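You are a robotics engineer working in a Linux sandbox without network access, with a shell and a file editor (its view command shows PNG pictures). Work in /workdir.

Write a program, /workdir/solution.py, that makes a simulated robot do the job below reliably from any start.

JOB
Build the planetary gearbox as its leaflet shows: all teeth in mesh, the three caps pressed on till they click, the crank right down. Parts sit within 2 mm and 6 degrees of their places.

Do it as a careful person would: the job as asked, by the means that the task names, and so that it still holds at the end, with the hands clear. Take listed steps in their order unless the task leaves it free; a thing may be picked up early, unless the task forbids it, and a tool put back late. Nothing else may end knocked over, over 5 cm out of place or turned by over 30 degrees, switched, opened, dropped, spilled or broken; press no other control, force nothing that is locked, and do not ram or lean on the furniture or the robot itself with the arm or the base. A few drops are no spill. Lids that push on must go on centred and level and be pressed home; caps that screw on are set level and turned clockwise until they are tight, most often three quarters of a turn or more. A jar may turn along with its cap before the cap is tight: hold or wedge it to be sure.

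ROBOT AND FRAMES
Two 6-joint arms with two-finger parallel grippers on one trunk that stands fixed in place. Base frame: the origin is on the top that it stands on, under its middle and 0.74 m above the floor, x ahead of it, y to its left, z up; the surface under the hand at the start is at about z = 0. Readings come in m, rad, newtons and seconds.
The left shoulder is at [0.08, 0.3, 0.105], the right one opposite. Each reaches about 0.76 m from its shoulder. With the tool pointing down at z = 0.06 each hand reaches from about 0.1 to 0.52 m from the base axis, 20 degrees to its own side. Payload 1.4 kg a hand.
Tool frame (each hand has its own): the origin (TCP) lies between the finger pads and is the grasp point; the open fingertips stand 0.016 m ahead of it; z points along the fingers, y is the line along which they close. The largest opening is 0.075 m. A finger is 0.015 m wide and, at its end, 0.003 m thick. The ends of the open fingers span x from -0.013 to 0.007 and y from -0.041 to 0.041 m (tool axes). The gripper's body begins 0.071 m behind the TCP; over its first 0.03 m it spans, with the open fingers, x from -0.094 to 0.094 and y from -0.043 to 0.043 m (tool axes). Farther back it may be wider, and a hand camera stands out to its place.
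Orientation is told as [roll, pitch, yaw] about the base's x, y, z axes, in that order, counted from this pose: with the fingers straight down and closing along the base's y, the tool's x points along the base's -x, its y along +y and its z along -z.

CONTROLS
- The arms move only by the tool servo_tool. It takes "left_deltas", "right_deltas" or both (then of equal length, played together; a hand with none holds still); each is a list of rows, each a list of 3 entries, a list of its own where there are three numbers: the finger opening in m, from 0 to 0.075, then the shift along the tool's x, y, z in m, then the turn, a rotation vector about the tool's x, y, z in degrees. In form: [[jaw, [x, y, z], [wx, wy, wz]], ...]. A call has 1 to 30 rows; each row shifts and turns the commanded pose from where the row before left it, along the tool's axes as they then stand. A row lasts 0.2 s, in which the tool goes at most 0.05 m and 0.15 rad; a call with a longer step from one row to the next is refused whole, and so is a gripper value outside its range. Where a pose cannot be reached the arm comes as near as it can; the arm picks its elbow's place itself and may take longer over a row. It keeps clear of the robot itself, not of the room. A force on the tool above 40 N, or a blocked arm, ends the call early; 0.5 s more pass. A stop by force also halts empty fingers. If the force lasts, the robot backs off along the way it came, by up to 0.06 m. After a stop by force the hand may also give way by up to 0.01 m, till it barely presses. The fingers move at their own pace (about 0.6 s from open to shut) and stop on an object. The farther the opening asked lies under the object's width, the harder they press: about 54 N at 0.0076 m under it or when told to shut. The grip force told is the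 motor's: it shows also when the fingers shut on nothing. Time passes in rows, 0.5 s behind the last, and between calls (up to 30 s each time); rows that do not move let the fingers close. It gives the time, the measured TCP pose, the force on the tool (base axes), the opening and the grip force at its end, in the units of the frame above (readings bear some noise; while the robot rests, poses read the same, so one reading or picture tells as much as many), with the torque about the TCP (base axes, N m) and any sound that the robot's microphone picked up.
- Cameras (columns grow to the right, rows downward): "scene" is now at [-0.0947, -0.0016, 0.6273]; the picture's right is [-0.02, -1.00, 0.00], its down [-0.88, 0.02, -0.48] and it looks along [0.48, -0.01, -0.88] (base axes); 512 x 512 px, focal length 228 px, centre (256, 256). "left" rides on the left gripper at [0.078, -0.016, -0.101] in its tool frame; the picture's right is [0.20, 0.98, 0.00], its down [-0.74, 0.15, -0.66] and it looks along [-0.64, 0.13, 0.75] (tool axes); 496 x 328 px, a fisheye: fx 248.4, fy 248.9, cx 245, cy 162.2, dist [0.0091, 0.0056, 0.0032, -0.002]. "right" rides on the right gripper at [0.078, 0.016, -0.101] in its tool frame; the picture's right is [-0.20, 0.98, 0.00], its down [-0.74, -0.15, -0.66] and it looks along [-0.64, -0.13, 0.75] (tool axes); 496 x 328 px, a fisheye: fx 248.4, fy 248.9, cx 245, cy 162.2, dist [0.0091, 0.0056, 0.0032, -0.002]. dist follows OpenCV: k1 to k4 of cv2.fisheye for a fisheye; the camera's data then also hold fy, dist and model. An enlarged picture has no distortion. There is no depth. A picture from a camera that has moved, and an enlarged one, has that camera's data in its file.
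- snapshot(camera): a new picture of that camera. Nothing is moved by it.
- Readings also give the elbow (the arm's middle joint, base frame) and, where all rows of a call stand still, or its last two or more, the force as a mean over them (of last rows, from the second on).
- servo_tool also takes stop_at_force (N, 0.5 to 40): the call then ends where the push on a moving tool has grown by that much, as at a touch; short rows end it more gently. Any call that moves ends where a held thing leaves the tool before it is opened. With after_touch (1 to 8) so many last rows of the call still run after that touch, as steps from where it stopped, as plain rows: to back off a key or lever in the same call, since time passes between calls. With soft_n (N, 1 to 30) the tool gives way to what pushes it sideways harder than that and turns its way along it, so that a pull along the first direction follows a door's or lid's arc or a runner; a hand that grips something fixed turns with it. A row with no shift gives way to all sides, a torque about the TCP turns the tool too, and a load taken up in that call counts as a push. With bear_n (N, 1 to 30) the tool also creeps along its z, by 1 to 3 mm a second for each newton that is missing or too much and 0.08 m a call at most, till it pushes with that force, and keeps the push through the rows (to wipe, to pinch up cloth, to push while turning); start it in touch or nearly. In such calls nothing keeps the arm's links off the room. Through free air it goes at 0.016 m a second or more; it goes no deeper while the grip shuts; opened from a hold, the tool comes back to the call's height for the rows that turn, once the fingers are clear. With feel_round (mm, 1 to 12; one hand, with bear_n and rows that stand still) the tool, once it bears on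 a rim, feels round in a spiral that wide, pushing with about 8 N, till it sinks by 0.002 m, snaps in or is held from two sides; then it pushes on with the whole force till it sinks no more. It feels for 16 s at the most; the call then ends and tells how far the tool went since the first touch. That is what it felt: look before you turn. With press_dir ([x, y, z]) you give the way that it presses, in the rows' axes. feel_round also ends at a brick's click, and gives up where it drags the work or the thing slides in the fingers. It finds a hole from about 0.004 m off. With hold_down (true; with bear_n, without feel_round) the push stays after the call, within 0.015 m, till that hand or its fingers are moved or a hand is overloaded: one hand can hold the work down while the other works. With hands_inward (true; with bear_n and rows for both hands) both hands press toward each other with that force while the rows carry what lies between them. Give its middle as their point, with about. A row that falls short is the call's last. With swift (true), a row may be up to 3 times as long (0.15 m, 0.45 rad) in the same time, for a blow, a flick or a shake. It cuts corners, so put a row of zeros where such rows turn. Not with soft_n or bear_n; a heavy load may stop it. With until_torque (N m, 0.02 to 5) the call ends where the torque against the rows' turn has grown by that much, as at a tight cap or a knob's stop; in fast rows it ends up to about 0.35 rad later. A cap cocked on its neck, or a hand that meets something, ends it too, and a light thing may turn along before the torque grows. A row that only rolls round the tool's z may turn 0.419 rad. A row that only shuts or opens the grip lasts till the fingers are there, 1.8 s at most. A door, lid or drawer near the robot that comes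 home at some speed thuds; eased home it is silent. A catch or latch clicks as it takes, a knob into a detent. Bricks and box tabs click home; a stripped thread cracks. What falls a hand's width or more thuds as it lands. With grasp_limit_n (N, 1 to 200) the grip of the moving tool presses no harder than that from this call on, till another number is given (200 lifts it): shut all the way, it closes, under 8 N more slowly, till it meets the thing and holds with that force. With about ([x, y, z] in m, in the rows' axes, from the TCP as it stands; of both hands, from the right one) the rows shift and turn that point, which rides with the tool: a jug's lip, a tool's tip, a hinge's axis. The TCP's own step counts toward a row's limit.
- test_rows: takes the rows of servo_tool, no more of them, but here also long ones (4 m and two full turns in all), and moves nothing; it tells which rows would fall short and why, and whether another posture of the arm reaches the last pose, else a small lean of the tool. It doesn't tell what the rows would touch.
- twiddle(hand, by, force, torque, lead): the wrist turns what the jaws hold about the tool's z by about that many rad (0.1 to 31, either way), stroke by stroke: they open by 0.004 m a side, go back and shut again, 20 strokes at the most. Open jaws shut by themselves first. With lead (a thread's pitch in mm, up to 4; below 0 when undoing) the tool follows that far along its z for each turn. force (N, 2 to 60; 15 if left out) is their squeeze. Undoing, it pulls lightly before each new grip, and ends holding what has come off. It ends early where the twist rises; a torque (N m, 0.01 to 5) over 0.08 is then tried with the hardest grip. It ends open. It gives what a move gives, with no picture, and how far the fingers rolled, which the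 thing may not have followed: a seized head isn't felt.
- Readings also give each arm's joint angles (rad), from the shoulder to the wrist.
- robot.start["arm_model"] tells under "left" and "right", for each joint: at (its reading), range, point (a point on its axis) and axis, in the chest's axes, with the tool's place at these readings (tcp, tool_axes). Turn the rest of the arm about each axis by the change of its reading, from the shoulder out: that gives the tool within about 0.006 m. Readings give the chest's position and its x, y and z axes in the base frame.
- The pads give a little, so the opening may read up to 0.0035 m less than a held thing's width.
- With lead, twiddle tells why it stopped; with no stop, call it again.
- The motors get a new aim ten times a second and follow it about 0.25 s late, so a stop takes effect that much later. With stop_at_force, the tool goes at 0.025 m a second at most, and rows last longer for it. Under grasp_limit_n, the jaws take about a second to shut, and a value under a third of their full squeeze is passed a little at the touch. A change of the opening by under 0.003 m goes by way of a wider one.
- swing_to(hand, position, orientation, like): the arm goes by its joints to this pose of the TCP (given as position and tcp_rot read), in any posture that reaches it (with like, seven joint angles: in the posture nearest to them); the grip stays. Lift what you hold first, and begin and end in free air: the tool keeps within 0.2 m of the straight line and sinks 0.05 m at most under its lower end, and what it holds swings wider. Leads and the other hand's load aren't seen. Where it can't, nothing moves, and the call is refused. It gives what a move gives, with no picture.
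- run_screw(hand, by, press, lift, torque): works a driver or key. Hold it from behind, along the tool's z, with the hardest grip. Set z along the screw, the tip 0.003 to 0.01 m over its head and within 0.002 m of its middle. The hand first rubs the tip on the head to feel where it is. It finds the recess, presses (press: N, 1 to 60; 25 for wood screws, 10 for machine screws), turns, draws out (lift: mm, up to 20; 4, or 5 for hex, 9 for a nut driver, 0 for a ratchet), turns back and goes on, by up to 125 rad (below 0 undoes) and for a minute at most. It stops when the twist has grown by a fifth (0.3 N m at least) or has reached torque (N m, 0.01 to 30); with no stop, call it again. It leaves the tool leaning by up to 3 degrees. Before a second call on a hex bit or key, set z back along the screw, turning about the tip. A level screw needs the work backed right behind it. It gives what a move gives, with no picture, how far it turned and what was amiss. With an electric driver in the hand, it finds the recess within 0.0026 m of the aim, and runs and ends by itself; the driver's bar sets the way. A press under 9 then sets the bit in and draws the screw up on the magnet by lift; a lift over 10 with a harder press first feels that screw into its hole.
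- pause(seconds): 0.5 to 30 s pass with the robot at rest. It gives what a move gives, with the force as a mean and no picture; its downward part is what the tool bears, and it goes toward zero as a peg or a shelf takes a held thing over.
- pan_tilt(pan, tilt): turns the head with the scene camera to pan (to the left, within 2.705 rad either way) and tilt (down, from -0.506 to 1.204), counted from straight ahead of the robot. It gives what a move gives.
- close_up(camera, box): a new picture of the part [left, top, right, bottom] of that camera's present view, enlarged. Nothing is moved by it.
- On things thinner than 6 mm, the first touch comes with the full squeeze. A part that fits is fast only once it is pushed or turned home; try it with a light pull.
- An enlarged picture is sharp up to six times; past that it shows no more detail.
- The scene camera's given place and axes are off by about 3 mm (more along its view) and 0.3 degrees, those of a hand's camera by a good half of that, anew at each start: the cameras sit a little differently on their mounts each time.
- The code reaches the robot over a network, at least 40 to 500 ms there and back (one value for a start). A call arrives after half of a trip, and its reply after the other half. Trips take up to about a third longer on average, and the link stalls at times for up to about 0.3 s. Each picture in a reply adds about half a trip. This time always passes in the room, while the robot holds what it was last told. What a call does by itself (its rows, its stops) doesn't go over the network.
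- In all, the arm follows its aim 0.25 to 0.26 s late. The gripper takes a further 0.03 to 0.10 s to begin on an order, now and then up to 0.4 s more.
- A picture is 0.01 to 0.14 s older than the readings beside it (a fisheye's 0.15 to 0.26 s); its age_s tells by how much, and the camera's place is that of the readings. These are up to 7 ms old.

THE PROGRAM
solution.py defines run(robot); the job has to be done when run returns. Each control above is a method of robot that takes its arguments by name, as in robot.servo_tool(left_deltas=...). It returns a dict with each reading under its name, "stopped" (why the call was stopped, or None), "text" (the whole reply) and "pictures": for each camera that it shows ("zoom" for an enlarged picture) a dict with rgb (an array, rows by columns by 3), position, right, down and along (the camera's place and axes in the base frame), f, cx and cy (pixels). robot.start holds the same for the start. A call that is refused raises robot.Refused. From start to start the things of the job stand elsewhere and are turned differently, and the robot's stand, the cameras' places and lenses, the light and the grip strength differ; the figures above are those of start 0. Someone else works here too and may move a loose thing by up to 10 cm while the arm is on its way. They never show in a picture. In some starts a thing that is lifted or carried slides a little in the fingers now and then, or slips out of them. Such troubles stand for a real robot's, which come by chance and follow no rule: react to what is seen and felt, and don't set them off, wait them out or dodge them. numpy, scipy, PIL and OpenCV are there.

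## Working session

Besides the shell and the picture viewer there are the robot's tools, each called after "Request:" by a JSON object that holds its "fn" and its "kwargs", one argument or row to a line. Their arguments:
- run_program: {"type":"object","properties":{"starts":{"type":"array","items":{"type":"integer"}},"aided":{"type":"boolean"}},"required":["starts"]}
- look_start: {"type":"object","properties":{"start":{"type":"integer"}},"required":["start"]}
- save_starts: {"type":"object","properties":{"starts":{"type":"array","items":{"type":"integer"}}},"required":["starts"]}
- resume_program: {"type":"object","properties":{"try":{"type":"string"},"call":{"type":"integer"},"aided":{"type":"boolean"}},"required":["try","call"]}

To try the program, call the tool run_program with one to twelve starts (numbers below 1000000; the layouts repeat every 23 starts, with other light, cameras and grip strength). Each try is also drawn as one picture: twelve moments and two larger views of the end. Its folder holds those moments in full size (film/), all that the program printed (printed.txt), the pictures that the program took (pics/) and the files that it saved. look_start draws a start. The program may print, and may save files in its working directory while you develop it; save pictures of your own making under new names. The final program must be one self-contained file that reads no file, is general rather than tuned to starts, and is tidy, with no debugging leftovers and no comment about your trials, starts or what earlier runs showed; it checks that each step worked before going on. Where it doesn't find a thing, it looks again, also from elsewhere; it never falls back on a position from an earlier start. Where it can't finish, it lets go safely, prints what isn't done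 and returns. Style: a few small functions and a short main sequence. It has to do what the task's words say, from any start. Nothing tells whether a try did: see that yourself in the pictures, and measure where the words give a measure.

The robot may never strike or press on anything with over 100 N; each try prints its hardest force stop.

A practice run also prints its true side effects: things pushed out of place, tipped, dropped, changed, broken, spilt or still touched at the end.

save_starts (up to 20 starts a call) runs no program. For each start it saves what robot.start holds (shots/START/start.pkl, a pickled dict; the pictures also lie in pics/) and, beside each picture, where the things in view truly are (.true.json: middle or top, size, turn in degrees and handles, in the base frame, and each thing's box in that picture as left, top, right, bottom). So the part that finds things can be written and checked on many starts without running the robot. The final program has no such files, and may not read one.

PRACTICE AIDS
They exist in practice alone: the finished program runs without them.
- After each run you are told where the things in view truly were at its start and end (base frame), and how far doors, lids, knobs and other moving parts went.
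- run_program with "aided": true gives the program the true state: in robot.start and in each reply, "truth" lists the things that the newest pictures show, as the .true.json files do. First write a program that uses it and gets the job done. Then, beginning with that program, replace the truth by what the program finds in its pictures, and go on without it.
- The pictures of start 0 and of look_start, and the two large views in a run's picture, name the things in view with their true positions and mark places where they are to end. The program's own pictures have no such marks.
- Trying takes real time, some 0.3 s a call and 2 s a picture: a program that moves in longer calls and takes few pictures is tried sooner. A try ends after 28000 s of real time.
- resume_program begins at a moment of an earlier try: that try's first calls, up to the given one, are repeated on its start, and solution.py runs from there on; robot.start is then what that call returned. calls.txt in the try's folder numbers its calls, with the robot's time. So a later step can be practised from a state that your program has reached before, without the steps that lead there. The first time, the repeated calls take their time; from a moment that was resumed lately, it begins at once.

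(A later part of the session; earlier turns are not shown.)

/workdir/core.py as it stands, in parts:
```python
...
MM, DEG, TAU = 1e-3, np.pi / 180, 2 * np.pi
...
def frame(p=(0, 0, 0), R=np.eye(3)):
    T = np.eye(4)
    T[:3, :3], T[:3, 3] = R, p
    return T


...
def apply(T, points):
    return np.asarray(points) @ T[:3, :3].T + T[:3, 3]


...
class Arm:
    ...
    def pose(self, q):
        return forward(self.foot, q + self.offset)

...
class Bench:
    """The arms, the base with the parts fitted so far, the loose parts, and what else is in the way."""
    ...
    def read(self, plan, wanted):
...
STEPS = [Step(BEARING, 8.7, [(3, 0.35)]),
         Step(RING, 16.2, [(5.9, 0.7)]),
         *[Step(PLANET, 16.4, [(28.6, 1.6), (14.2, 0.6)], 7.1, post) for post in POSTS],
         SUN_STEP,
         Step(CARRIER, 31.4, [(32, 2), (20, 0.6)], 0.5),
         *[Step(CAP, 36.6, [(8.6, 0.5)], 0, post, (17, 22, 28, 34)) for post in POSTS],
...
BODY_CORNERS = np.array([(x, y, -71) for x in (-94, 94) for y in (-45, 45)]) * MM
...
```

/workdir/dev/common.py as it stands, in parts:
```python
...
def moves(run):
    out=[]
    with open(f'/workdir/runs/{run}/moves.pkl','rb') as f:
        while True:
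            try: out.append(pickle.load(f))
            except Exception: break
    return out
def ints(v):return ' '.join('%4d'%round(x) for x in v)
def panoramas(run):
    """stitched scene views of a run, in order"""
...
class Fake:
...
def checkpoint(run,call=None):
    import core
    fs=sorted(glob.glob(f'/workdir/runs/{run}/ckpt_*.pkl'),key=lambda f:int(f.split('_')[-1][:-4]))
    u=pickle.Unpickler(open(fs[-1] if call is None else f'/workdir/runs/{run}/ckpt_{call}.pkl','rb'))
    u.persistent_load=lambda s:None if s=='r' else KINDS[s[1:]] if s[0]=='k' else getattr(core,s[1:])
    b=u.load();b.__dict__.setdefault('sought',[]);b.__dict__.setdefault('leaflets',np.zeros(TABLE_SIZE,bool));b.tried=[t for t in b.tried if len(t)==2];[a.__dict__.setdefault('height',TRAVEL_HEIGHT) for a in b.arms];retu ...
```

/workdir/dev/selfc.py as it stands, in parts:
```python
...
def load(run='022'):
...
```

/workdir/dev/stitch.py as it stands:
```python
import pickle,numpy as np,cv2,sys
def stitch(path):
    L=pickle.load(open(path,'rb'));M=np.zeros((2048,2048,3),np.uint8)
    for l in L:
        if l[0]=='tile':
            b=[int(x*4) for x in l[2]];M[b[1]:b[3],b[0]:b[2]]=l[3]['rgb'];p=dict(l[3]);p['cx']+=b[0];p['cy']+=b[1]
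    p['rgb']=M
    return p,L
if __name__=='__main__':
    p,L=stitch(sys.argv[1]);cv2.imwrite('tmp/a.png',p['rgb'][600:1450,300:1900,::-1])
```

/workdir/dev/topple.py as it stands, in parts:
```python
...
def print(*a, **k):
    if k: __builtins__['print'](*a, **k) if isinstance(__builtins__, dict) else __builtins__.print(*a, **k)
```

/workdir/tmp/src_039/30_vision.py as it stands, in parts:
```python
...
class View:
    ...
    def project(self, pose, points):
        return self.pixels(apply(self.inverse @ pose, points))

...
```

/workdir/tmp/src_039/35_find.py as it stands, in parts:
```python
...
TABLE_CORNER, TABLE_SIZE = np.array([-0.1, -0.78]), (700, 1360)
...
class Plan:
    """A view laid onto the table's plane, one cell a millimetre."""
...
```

Request:
{"fn": "run_program", "kwargs": {
  "starts": [12,13,15,17,19],
  "aided": true
}}

```text
start 12: the program ran to its end; ended at 620 s after 441 calls; force stops 0; side effects: none; picture: runs/042_start12/film.png
truly, at the start (base frame, m): gearbox base middle [0.148, -0.147, 0.023], turned 87.0 degrees; ring gear middle [0.408, 0.049, 0.007], turned 152.0 degrees; planet gear middle [0.328, -0.079, 0.007], turned -110.0 degrees; planet gear middle [0.145, -0.02, 0.007], turned -61.0 degrees; planet gear middle [0.258, 0.059, 0.007], turned 107.0 degrees; sun gear middle [0.173, -0.523, 0.014], turned 144.0 degrees; three-armed carrier middle [0.294, -0.396, 0.022], turned -81.0 degrees; crank middle [0.41, -0.308, 0.017], turned -66.0 degrees; post cap middle [0.349, -0.14, 0.007], turned -110.0 degrees; post cap middle [0.445, -0.238, 0.007], turned -106.0 degrees; post cap middle [0.421, -0.077, 0.007], turned 71.0 degrees; thumb nut middle [0.33, 0.285, 0.015], turned -90.0 degrees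; thumb nut middle [0.33, 0.225, 0.015], turned -90.0 degrees; slatted cowl middle [0.36, 0.385, 0.01], turned -90.0 degrees; printhead leaflet middle [0.559, 0.41, 0.133], turned -90.0 degrees; reject tray middle [0.22, 0.235, 0.013], turned -90.0 degrees
truly, at the end (base frame, m): gearbox base middle [0.148, -0.147, 0.023], turned 87.0 degrees; red-sealed bearing middle [0.148, -0.147, 0.013], turned -57.0 degrees; ring gear middle [0.147, -0.147, 0.024], turned -133.0 degrees; planet gear middle [0.163, -0.178, 0.024], turned -115.0 degrees; planet gear middle [0.114, -0.145, 0.024], turned -91.0 degrees; planet gear middle [0.166, -0.119, 0.024], turned 102.0 degrees; sun gear middle [0.173, -0.523, 0.014], turned 144.0 degrees; three-armed carrier middle [0.294, -0.396, 0.022], turned -81.0 degrees; crank middle [0.41, -0.308, 0.017], turned -66.0 degrees; post cap middle [0.421, -0.077, 0.007], turned 71.0 degrees; burnt hotend middle [0.232, 0.552, 0.024], turned -90.0 degrees; new hotend middle [0.232, 0.608, 0.024], turned -90.0 degrees; hotend rest middle [0.225, 0.58, 0.012], turned -90.0 degrees; hotend clamp middle [0.34, 0.57, 0.007], turned -90.0 degrees; cooling fan middle [0.345, 0.485, 0.005], turned -90.0 degrees; black-sealed bearing middle [0.005, -0.653, 0.022], turned -90.0 degrees
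Fitting the sun gear: the hand does not get down to the sun gear.
Fitting the sun gear: the hand does not get down to the sun gear.
Fitting the sun gear: the hand does not get down to the sun gear.
Fitting the sun gear: the hand does not get down to the sun gear.
Not fitted: sun gear, carrier, cap, cap, cap, crank

start 13: the program ran to its end; ended at 924 s after 761 calls; force stops 0; side effects: none; picture: runs/042_start13/film.png
truly, at the start (base frame, m): gearbox base middle [0.297, 0.07, 0.023], turned -93.0 degrees; red-sealed bearing middle [0.273, -0.161, 0.022], turned -88.0 degrees; ring gear middle [0.405, 0.264, 0.007], turned -161.0 degrees; planet gear middle [0.166, 0.032, 0.007], turned 65.0 degrees; planet gear middle [0.273, 0.218, 0.007], turned 75.0 degrees; planet gear middle [0.157, 0.212, 0.007], turned 4.0 degrees; sun gear middle [0.17, -0.196, 0.027], turned 72.0 degrees; three-armed carrier middle [0.407, -0.189, 0.022], turned -80.0 degrees; crank middle [0.443, -0.061, 0.017], turned -45.0 degrees; post cap middle [0.405, 0.107, 0.007], turned 39.0 degrees; post cap middle [0.413, 0.05, 0.007], turned -70.0 degrees; post cap middle [0.455, 0.014, 0.007], turned 100.0 degrees; gearbox parts board middle [0.352, -0.192, 0.012], turned -88.0 degrees; thumb nut middle [0.33, 0.425, 0.015], turned -90.0 degrees; thumb nut middle [0.33, 0.485, 0.015], turned -90.0 degrees; reject tray middle [0.22, 0.435, 0.013], turned -90.0 degrees
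truly, at the end (base frame, m): gearbox base middle [0.297, 0.07, 0.023], turned -93.0 degrees; red-sealed bearing middle [0.297, 0.07, 0.013], turned -19.0 degrees; ring gear middle [0.297, 0.071, 0.024], turned 169.0 degrees; planet gear middle [0.331, 0.069, 0.024], turned 94.0 degrees; planet gear middle [0.282, 0.101, 0.024], turned 70.0 degrees; planet gear middle [0.279, 0.042, 0.024], turned -51.0 degrees; sun gear middle [0.297, 0.07, 0.037], turned 176.0 degrees; three-armed carrier middle [0.311, 0.07, 0.034], turned -93.0 degrees; crank middle [0.287, 0.09, 0.067], turned 116.0 degrees; post cap middle [0.282, 0.101, 0.043], turned 127.0 degrees; post cap middle [0.331, 0.069, 0.043], turned 20.0 degrees; post cap middle [0.279, 0.042, 0.043], turned 143.0 degrees; thumb nut middle [0.33, 0.485, 0.015], turned -90.0 degrees; slatted cowl middle [0.36, 0.585, 0.01], turned -90.0 degrees; reject tray middle [0.22, 0.435, 0.013], turned -90.0 degrees; thumb nut middle [0.33, 0.425, 0.015], turned -90.0 degrees
Fitting the ring gear: the ring gear is not where it was.
The gearbox is built.

start 15: the program ran to its end; ended at 910 s after 702 calls; force stops 0; side effects: none; picture: runs/042_start15/film.png
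truly, at the start (base frame, m): gearbox base middle [0.236, -0.211, 0.023], turned -91.0 degrees; red-sealed bearing middle [0.197, -0.383, 0.022], turned -116.0 degrees; ring gear middle [0.373, 0.042, 0.007], turned -4.0 degrees; planet gear middle [0.097, -0.147, 0.007], turned 5.0 degrees; planet gear middle [0.137, -0.053, 0.007], turned 81.0 degrees; planet gear middle [0.202, 0.07, 0.007], turned 40.0 degrees; sun gear middle [0.191, -0.473, 0.037], turned -156.0 degrees; three-armed carrier middle [0.302, -0.47, 0.022], turned -108.0 degrees; crank middle [0.405, -0.217, 0.017], turned -73.0 degrees; post cap middle [0.453, -0.071, 0.007], turned -66.0 degrees; post cap middle [0.241, -0.076, 0.007], turned 5.0 degrees; post cap middle [0.35, -0.259, 0.007], turned 3.0 degrees; printhead leaflet middle [0.509, 0.36, 0.133], turned -90.0 degrees; slatted cowl middle [0.31, 0.335, 0.01], turned -90.0 degrees; gearbox leaflet middle [0.544, -0.329, 0.133], turned -91.0 degrees; thumb nut middle [0.28, 0.235, 0.015], turned -90.0 degrees
truly, at the end (base frame, m): gearbox base middle [0.236, -0.211, 0.023], turned -91.0 degrees; ring gear middle [0.235, -0.211, 0.024], turned 18.0 degrees; planet gear middle [0.27, -0.211, 0.024], turned -20.0 degrees; planet gear middle [0.219, -0.182, 0.024], turned 51.0 degrees; planet gear middle [0.219, -0.24, 0.024], turned -21.0 degrees; sun gear middle [0.236, -0.211, 0.037], turned -64.0 degrees; three-armed carrier middle [0.249, -0.211, 0.034], turned -91.0 degrees; crank middle [0.259, -0.211, 0.067], turned 0.0 degrees; post cap middle [0.218, -0.24, 0.043], turned -128.0 degrees; post cap middle [0.219, -0.182, 0.043], turned 5.0 degrees; hotend clamp middle [0.29, 0.52, 0.007], turned -90.0 degrees; burnt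 hotend middle [0.182, 0.502, 0.024], turned -90.0 degrees; hotend rest middle [0.175, 0.53, 0.012], turned -90.0 degrees; cooling fan middle [0.295, 0.435, 0.005], turned -90.0 degrees; black-sealed bearing middle [-0.045, -0.703, 0.022], turned -90.0 degrees; black-sealed bearing middle [0.01, -0.703, 0.022], turned -90.0 degrees
Fitting the crank: the right arm stopped: stopped in row 9 (right hand): the held thing left the tool; the commanded pose is now the measured one.
The gearbox is built.

start 17: the program ran to its end; ended at 906 s after 733 calls; force stops 0; side effects: none; picture: runs/042_start17/film.png
truly, at the start (base frame, m): gearbox base middle [0.183, 0.032, 0.023], turned -179.0 degrees; red-sealed bearing middle [0.276, -0.144, 0.022], turned -95.0 degrees; ring gear middle [0.361, 0.269, 0.007], turned 77.0 degrees; planet gear middle [0.222, 0.153, 0.007], turned 157.0 degrees; planet gear middle [0.083, 0.172, 0.007], turned -107.0 degrees; planet gear middle [0.224, 0.266, 0.007], turned 47.0 degrees; sun gear middle [0.126, -0.142, 0.027], turned 61.0 degrees; three-armed carrier middle [0.405, -0.188, 0.022], turned -87.0 degrees; crank middle [0.379, 0.053, 0.017], turned 73.0 degrees; post cap middle [0.479, 0.157, 0.007], turned -162.0 degrees; post cap middle [0.43, 0.142, 0.007], turned -126.0 degrees; post cap middle [0.459, 0.104, 0.007], turned -165.0 degrees; gearbox parts board middle [0.351, -0.185, 0.012], turned -95.0 degrees; thumb nut middle [0.33, 0.425, 0.015], turned -90.0 degrees; thumb nut middle [0.33, 0.485, 0.015], turned -90.0 degrees; reject tray middle [0.22, 0.435, 0.013], turned -90.0 degrees
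truly, at the end (base frame, m): gearbox base middle [0.184, 0.032, 0.023], turned -179.0 degrees; ring gear middle [0.184, 0.032, 0.024], turned 59.0 degrees; planet gear middle [0.185, -0.002, 0.024], turned 156.0 degrees; planet gear middle [0.213, 0.05, 0.024], turned -110.0 degrees; planet gear middle [0.154, 0.048, 0.024], turned -37.0 degrees; sun gear middle [0.183, 0.032, 0.037], turned 88.0 degrees; three-armed carrier middle [0.195, 0.039, 0.034], turned -59.0 degrees; crank middle [0.163, 0.044, 0.067], turned 152.0 degrees; post cap middle [0.154, 0.048, 0.043], turned -176.0 degrees; post cap middle [0.185, -0.002, 0.043], turned -137.0 degrees; post cap middle [0.213, 0.049, 0.043], turned -144.0 degrees; thumb nut middle [0.33, 0.485, 0.015], turned -90.0 degrees; slatted cowl middle [0.36, 0.585, 0.01], turned -90.0 degrees; reject tray middle [0.22, 0.435, 0.013], turned -90.0 degrees; thumb nut middle [0.33, 0.425, 0.015], turned -90.0 degrees; cooling fan middle [0.345, 0.685, 0.005], turned -90.0 degrees
The gearbox is built.

start 19: the program ran to its end; ended at 873 s after 735 calls; force stops 0; side effects: roller leaflet was pushed out of place; picture: runs/042_start19/film.png
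truly, at the start (base frame, m): gearbox base middle [0.278, 0.076, 0.023], turned -136.0 degrees; red-sealed bearing middle [0.127, -0.009, 0.022], turned -133.0 degrees; ring gear middle [0.495, 0.189, 0.007], turned -7.0 degrees; planet gear middle [0.143, 0.23, 0.007], turned 9.0 degrees; planet gear middle [0.372, 0.275, 0.007], turned -91.0 degrees; planet gear middle [0.318, 0.389, 0.007], turned -58.0 degrees; sun gear middle [0.081, 0.119, 0.027], turned -30.0 degrees; three-armed carrier middle [0.202, -0.124, 0.022], turned -125.0 degrees; crank middle [0.335, -0.043, 0.017], turned -105.0 degrees; post cap middle [0.379, 0.133, 0.007], turned 66.0 degrees; post cap middle [0.463, 0.042, 0.007], turned -100.0 degrees; post cap middle [0.217, -0.008, 0.007], turned -122.0 degrees; reject tray middle [0.534, 0.435, 0.013], turned -135.0 degrees; thumb nut middle [0.605, 0.35, 0.015], turned -135.0 degrees; gearbox parts board middle [0.161, -0.088, 0.012], turned -133.0 degrees; thumb nut middle [0.647, 0.392, 0.015], turned -135.0 degrees
truly, at the end (base frame, m): gearbox base middle [0.278, 0.076, 0.023], turned -136.0 degrees; red-sealed bearing middle [0.278, 0.076, 0.013], turned -108.0 degrees; ring gear middle [0.279, 0.077, 0.024], turned -63.0 degrees; planet gear middle [0.302, 0.052, 0.024], turned 27.0 degrees; planet gear middle [0.288, 0.108, 0.024], turned -118.0 degrees; planet gear middle [0.245, 0.068, 0.024], turned -119.0 degrees; sun gear middle [0.279, 0.076, 0.037], turned 14.0 degrees; three-armed carrier middle [0.282, 0.088, 0.034], turned -16.0 degrees; crank middle [0.295, 0.059, 0.067], turned -46.0 degrees; post cap middle [0.288, 0.108, 0.043], turned 76.0 degrees; post cap middle [0.246, 0.068, 0.043], turned -51.0 degrees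; reel stand leaflet middle [-0.23, -0.482, 0.133], turned -137.0 degrees; reject tray middle [0.534, 0.435, 0.013], turned -135.0 degrees; reel roller middle [-0.176, -0.206, 0.03], turned -135.0 degrees; reel roller middle [-0.126, -0.157, 0.03], turned -135.0 degrees; thumb nut middle [0.605, 0.35, 0.015], turned -135.0 degrees
The gearbox is built.
```

```bash
cd /workdir; export OMP_NUM_THREADS=1 OPENBLAS_NUM_THREADS=1; sed -n '/^5 sun/,$p' runs/042_start12/dev.txt | cut -c1-170 | grep -v survey; cat > dev/t50.py <<'E'
from common import *
b=checkpoint('042_start12');a=b.arms[1]
n=0
for c,st,side,aim,q,bias,r in moves('042_start12'):
    if st==5 and n<14:
        n+=1
        T=a.pose(q);print(c,side,'q',q,'aim-q',ints((aim-q)*1e3),'tool',ints(T[:3,3]*1e3),'z',T[:3,2],'F',r[side+'_wrist_force'],r[side+'_torque'])
        if n==7: print(T, apply(T,BODY_CORNERS)*1e3, (T@a.mount)[:3,3]*1e3)
E
python3 dev/t50.py
```

```text
5 sun gear call 317 t392 cpu36
   find #108 sun gear ['164.2 -494.2 21.4 t107 s0.75']
  take right 164.2 -494.2 21.4 tilt 107 lean 75 off 0.0 0.4 0.2 2.1 0.7 -1.1 foot 10.5 0.1 -1.8
   reach #109 [18.5 -6.0 -31.3 | -0.9 -3.8 0.3] F -0.9 0.5 0.9 g29.6 s 0.68 0.76
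TROUBLE the hand does not get down to the sun gear #109 call 331 take<take
5 sun gear call 343 t430 cpu50
   find #110 sun gear ['166.0 -492.8 21.1 t107 s0.73']
  take right 166.0 -492.8 21.1 tilt 107 lean 75 off 0.0 0.4 0.2 2.1 0.7 -1.1 foot 10.5 0.1 -1.8
   reach #111 [17.3 -3.0 -30.3 | -0.9 -3.4 0.1] F 1.1 -0.1 -0.1 g30.3 s 0.67 0.76
TROUBLE the hand does not get down to the sun gear #111 call 357 take<take
5 sun gear call 369 t476 cpu64
   find #112 sun gear ['166.0 -492.5 20.9 t107 s0.72']
  take right 166.0 -492.5 20.9 tilt 107 lean 75 off 0.0 0.4 0.2 2.1 0.7 -1.1 foot 10.5 0.1 -1.8
   reach #113 [18.0 -3.3 -28.1 | -1.0 -3.4 -0.1] F 0.3 -0.4 -0.4 g29.9 s 0.67 0.76
   reach #114 [18.4 -3.5 -31.8 | -0.9 -4.0 -0.0] F 0.2 -0.1 -0.6 g29.9 s 0.67 0.76
TROUBLE the hand does not get down to the sun gear #114 call 390 take<take
5 sun gear call 417 t559 cpu87
   find #115 sun gear ['166.3 -491.8 20.3 t107 s0.69']
  take right 166.3 -491.8 20.3 tilt 107 lean 80 off 0.0 0.4 0.2 2.1 0.7 -1.1 foot 10.5 0.1 -1.8
   reach #116 [16.0 8.0 -28.7 | -0.0 0.2 -0.0] F -0.5 0.0 -0.7 g30.3 s 0.64 0.76
   reach #117 [15.0 8.7 -31.0 | 0.0 -0.1 -0.1] F 0.2 -0.1 0.8 g30.3 s 0.66 0.76
TROUBLE the hand does not get down to the sun gear #117 call 439 take<take
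END call 441 cpu95
318 right q [ 1.07 -0.08  1.97  1.2  -0.01 -0.06] aim-q    0   -6  -15   10    2   -4 tool  169 -114  105 z [ 0.    0.01 -1.  ] F [-0.4, -0.5, -1.0] [0.03, 0.0, 0.0]
319 right q [-0.94  0.17  1.8   1.43 -0.13 -0.26] aim-q -171  196 -236   77  -14   -5 tool  185 -467  104 z [-0.27  0.17 -0.95] F [0.2, 1.3, 0.3] [-0.02, -0.03, 0.0]
320 right q [-1.1   0.36  1.57  1.49 -0.13 -0.27] aim-q   -6   11  -10   12   -7    9 tool  175 -523  104 z [-0.25  0.23 -0.94] F [-0.5, 1.6, -0.1] [-0.01, -0.02, 0.0]
321 right q [-1.1   0.36  1.57  1.49 -0.13 -0.27] aim-q   -6   11   -8   12   -7    7 tool  175 -523  104 z [-0.25  0.23 -0.94] F [-0.7, 1.0, 0.2] [-0.02, -0.02, 0.03]
323 right q [-1.18  0.59  1.5   1.5  -0.02 -0.17] aim-q   -9   17  -10   -3    7    8 tool  175 -537   58 z [-0.19  0.44 -0.88] F [-0.8, 1.1, -0.1] [-0.02, 0.04, -0.03]
324 right q [-1.19  0.6   1.49  1.5  -0.02 -0.17] aim-q   -5   13    5   -1    2    5 tool  173 -538   56 z [-0.19  0.44 -0.88] F [0.3, -0.9, 1.0] [0.01, 0.03, 0.02]
325 right q [-1.19  0.6   1.49  1.5  -0.02 -0.17] aim-q   -5   13    5   -1    2    5 tool  173 -538   56 z [-0.19  0.44 -0.88] F [-0.9, 0.5, 0.9] [0.01, 0.06, 0.01]
[[-0.15  0.97 -0.19  0.17]
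 [ 0.87  0.22  0.44 -0.54]
 [ 0.47 -0.1  -0.88  0.06]
 [ 0.    0.    0.    1.  ]] [[ 156.71 -660.73   78.73]
 [ 244.13 -641.15   70.09]
 [ 128.82 -497.19  167.17]
 [ 216.24 -477.61  158.53]] [ 197.23 -511.35  178.78]
327 right q [-1.18  0.66  1.5   1.49 -0.03 -0.18] aim-q    1   67   17  -44   12    4 tool  174 -536   40 z [-0.21  0.47 -0.85] F [-0.6, 1.9, 12.1] [-1.28, -0.13, 0.03]
328 right q [-1.18  0.67  1.49  1.5  -0.03 -0.18] aim-q   -3   74   31  -67   21   16 tool  174 -536   41 z [-0.22  0.48 -0.85] F [0.3, 0.2, 14.5] [-1.58, -0.12, 0.02]
329 right q [-1.18  0.67  1.49  1.5  -0.03 -0.18] aim-q   -2   73   36  -78   21   19 tool  174 -536   41 z [-0.22  0.48 -0.85] F [-1.1, 0.8, 14.4] [-1.65, -0.09, 0.02]
330 right q [-1.18  0.67  1.49  1.5  -0.03 -0.18] aim-q   -3   73   38  -79   21   19 tool  174 -537   41 z [-0.22  0.48 -0.85] F [0.4, 1.7, 14.9] [-1.63, -0.12, -0.03]
331 right q [-1.18  0.67  1.49  1.5  -0.03 -0.18] aim-q   -2   73   36  -79   21   19 tool  174 -536   41 z [-0.22  0.48 -0.85] F [-0.3, 0.3, 16.5] [-1.7, -0.14, 0.01]
332 right q [-1.19  0.39  1.57  1.5  -0.02 -0.16] aim-q   -4  -18    9   -7    4    1 tool  168 -523   97 z [-0.14  0.33 -0.93] F [1.3, -2.0, 1.1] [0.01, 0.06, 0.01]
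333 right q [-2.29  0.41  1.25  1.44  0.   -0.  ] aim-q   -7    7   -4    5   -2    2 tool -147 -551  140 z [ 0.01 -0.01 -1.  ] F [1.8, 1.0, -0.7] [-0.02, 0.01, 0.01]
```

```bash
cd /workdir && export OMP_NUM_THREADS=1 OPENBLAS_NUM_THREADS=1; cat src/35_find.py; sed -n 1,45p src/30_vision.py; cat > dev/t51.py <<'E'
from common import *
import json
seen={}
for f in glob.glob('shots/*/pics/*.true.json'):
    for t in json.load(open(f))['things']:
        seen.setdefault(t['name'],(t['foot_top_z'],t.get('size')))
for k,v in seen.items():print(k,v)
ims=[]
for run in sys.argv[1:]:
    V=panoramas(run)[0];b=Bench(Fake(int(run.split('start')[1])));p=Plan(V);b.read(p,[s.kind for s in STEPS])
    im=p.rgb.copy() if hasattr(p,'rgb') else None
    if im is None:
        g=np.dstack([*(np.indices(TABLE_SIZE)*MM+TABLE_CORNER[:,None,None]),np.zeros(TABLE_SIZE)]).reshape(-1,3)
        im=cv2.remap(V.rgb.astype(np.uint8),V.project(frame(),g).reshape(*TABLE_SIZE,2).astype(np.float32),None,1)
    for x,y,z in b.clutter:
        i,j=((np.array([x,y])-TABLE_CORNER)/MM).round().astype(int);im[i:i+2,j:j+2]=(0,255,0) if abs(z-.045)<1e-4 else (255,0,255)
    ims.append(im[::-1,::-1])
cv2.imwrite('tmp/a.png',np.vstack(ims)[...,::-1])
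E
python3 dev/t51.py 042_start12 042_start19
```

```text
# ---------------------------------------------------------------- finding parts

LIT_WOOD, SHADED_WOOD = np.array([0.185, 0.31]), np.array([0.22, 0.37])
TABLE_CORNER, TABLE_SIZE = np.array([-0.1, -0.78]), (700, 1360)


def colour_cast(rgb, wood=LIT_WOOD):
    """A camera's colour cast, from the wood of the table: the warmest of the common hues in one of its pictures."""
    found = hues(rgb[::3, ::3]).reshape(-1, 2)
    hue = np.quantile(np.vstack([wood, found[norm(found - wood, axis=1) < 0.28]]), 0.9, axis=0)
    for _ in range(5):
        hue = np.median(np.vstack([hue, found[norm(found - hue, axis=1) < 0.1]]), axis=0)
    return hue - wood


class Plan:
    """A view laid onto the table's plane, one cell a millimetre."""

    def __init__(self, view):
        self.view = view
        cells = np.dstack([*np.indices(TABLE_SIZE), np.zeros(TABLE_SIZE)]) * MM + (*TABLE_CORNER, 0)
        uv = view.project(frame(), cells)
        rgb = cv2.GaussianBlur(view.sample(uv).clip(0), None, 0.6)
        a, b = (hues(rgb) - view.cast).transpose(2, 0, 1)
        self.seen = view.covers(uv) & (rgb.sum(2) > 3)
        wood = (abs(a - 0.2) < 0.09) & (abs(b - 0.37) < 0.2) & self.seen
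        grey, light = (abs(a) < 0.11) & (abs(b) < 0.18), rgb[..., 1] / np.median(np.r_[150, rgb[wood, 1]])
        self.masks = {"wood": wood, "dark": grey & (light < 0.7), "pale": grey & (light > 0.6),
                      "red": (a > 0.5) & (b < 0.6 * a), "orange": (a > 0.35) & (b > 0.6 * a) & (b < 2 * a),
                      "yellow": (b > 0.7) & (b > 2.6 * a), "blue": (a < -0.07) & (b < -0.14)}

    def blobs(self, kind):
        """Patches of a kind's colour and about its size: where they are, and the mask around them."""
        cell = kind.radius / 12
        _, labels, boxes, middles = cv2.connectedComponentsWithStats(np.uint8(self.masks[kind.colour] & self.seen))
        sizes = boxes[:, 2:4].max(1) * MM / kind.radius
        mask = np.float32(sizes < 4.4)[labels]
        mask = np.pad(cv2.resize(mask, None, fx=MM / cell, fy=MM / cell, interpolation=cv2.INTER_AREA), 46)
        apart = np.hypot(*np.mgrid[-24:25, -24:25])
        kernel = np.exp(-((apart - 11) / 2.5)**2 if kind is RING else -(apart / 12)**2)
        swell = cv2.filter2D(mask, -1, kernel / kernel.sum())
        peaks = list(np.argwhere((swell > 0.04) & (swell == cv2.dilate(swell, np.ones((13, 13))))))
        for middle in middles[(sizes < 3) & (boxes[:, 4] * MM**2 > 0.5 * kind.radius**2), ::-1] * MM / cell + 46:
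            if all(norm(middle - peak) > 4 for peak in peaks):
                peaks.append(middle.astype(int))
        return [(TABLE_CORNER + (np.array([i, j]) - 45.5) * cell, mask[i - 28:i + 29, j - 28:j + 29]) for i, j in peaks]


@lru_cache
def attitudes(kind):
    """Ways in which a part may lie, the upright ones first."""
    upright = [rz(a) for a in kind.spins(10 * DEG)]
    tilts = [t * DEG for t in (8, 17, 30, 50, 70, 90, 110, 135, 160) if t <= kind.most_tilt]
    toppled = [rz(a) @ rx(t) @ rz(s - a) for t in tilts for a in np.arange(18) * TAU / 18 for s in kind.spins(20 * DEG)]
    return upright, toppled + [R @ rx(np.pi) for R in upright if kind.most_tilt == 180]


def shadow(points, eye):
    """Where the rays from a camera through the points meet the table."""
    return eye[:2] + (points[:, :2] - eye[:2]) * (eye[2] / (eye[2] - points[:, 2:]))


def cover(kind, attitude, floor, eye, spot, mask):
    """How well a part's silhouette can be shifted to cover a blob (0 to 1), and the pose at which it does."""
    cell = kind.radius / 12
    pose = raised(attitude, floor - bottom(attitude, kind.points))
    points = apply(pose, kind.painted)
    middle = points.mean(0)
    shift = spot + (eye[:2] - spot) * middle[2] / eye[2] - middle[:2]
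    shape = np.zeros((45, 45), np.float32)
    shape[tuple(((shadow(points + (*shift, 0), eye) - spot) / cell + 22.5).astype(int).clip(0, 44).T)] = 1
    shared = cv2.matchTemplate(mask, shape, cv2.TM_CCORR)
    nearby = cv2.matchTemplate(mask, cv2.dilate(shape, None, iterations=3), cv2.TM_CCORR)
    _, share, _, (j, i) = cv2.minMaxLoc(shared / (shape.sum() + nearby - shared))
    return share, frame((*(shift + cell * np.array([i - 6, j - 6])), 0)) @ pose


def surest_first(fits):
    return sorted(fits, key=lambda f: (0.45 - f.score) * f.length)


def explain(kind, view, blob, others, floor):
    """Fits of a part to a blob, in the attitudes that cover it best. Upright ones are believed sooner."""
    fits, eye = [], view.pose[:3, 3]
    reaches = FAR_REACHES if view.f / eye[2] > 2500 else NEAR_REACHES
    for group, lean, favour in zip(attitudes(kind), (0.03, 0.3), (0.1, 0)):
        floors = (floor, floor + 0.015, floor - 0.015) if len(group) < 4 or kind is RING else (floor,)
        covers = sorted((cover(kind, R, z, eye, *blob) for R in group for z in floors), key=lambda c: -c[0])
        for k, (share, guess) in enumerate(covers[:60]):
            if share < 0.45 + k / 400 or k >= 10 and any(f.score > 0.6 for f in fits):
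                break
            pose, score, length = fit(kind.mesh, guess, [view], others, reaches, (0.01, 0.01, 0.01, lean, lean, 0.3))
            fits.append(Fit(pose, score + favour, length * share))
        if not covers or covers[0][0] < 0.3 or kind is not CAP and any(f.score > 0.76 for f in fits):
            break
    return surest_first(fits)


def find(kind, plan, others=(), floor=0.0):
    """Every part of a kind that a view shows, the surest first."""
    found = [best for blob in plan.blobs(kind) for best in explain(kind, plan.view, blob, others, floor)[:1]]
    return surest_first(f for f in found if f.score > 0.53)
# ---------------------------------------------------------------- fitting meshes to pictures

Fit = namedtuple("Fit", "pose score length")
NEAR_REACHES, FAR_REACHES = (10, 5, 3, 2), (16, 10, 6, 4, 3, 2)


def camera_pose(picture):
    axes = np.c_[picture["right"], picture["down"], picture["along"]]
    return frame(picture["position"], Rotation.from_matrix(axes).as_matrix())


def hues(rgb):
    """Logarithms of red over green and of green over blue."""
    return -np.diff(np.log(rgb + np.float32(4)), axis=-1)


class View:
    """A picture without distortion, with its camera's pose and colour cast."""

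    def __init__(self, picture, pose, cast=0.0):
        self.rgb, self.pose, self.cast = picture["rgb"].astype(np.float32), pose, cast
        self.f, self.centre = picture["f"], np.array([picture["cx"], picture["cy"]]) - 0.5
        self.white = np.median(self.rgb[::8, ::8].min(2))

    @property
    def inverse(self):
        return inv(self.pose)

    def pixels(self, seen):
        return self.centre + self.f * seen[..., :2] / np.maximum(seen[..., 2:], MM)

    def project(self, pose, points):
        return self.pixels(apply(self.inverse @ pose, points))

    def covers(self, uv, margin=0):
        return ((uv >= margin) & (uv <= len(self.rgb) - 1 - margin)).all(-1)

    def sample(self, uv):
        return cv2.remap(self.rgb, uv.astype(np.float32), None, cv2.INTER_CUBIC, borderMode=cv2.BORDER_REPLICATE)

    def edges_near(self, uv, normals, reach, glare):
        """Offsets along the normals and weights of the three clearest colour steps near each pixel."""
        steps = np.arange(-reach - 2, reach + 2.1, 0.5)
        line, aside = uv[:, None] + steps[:, None] * normals[:, None], normals[:, None, ::-1] * (1, -1)
        colour = sum(self.sample(line + k * aside) for k in (-1, 0, 1))
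gearbox base ([0.0, 0.045], [0.144, 0.144, 0.045])
ring gear ([0.0, 0.014], [0.124, 0.124, 0.014])
planet gear ([0.0, 0.014], [0.042, 0.042, 0.014])
sun gear ([-0.017, 0.045], [0.034, 0.034, 0.054])
three-armed carrier ([0.019, 0.024], [0.108, 0.096, 0.005])
crank ([0.0, 0.033], [0.07, 0.026, 0.033])
post cap ([0.0, 0.013], [0.016, 0.016, 0.013])
slatted cowl ([0.0, 0.019], [0.085, 0.074, 0.019])
cooling fan ([0.0, 0.01], [0.04, 0.04, 0.01])
printhead leaflet ([0.0, 0.265], [0.42, 0.193, 0.265])
thumb nut ([0.0, 0.029], [0.022, 0.022, 0.029])
red-sealed bearing ([0.018, 0.025], [0.022, 0.022, 0.007])
gearbox parts board ([0.0, 0.024], [0.13, 0.22, 0.024])
reject tray ([0.0, 0.025], [0.12, 0.085, 0.025])
```

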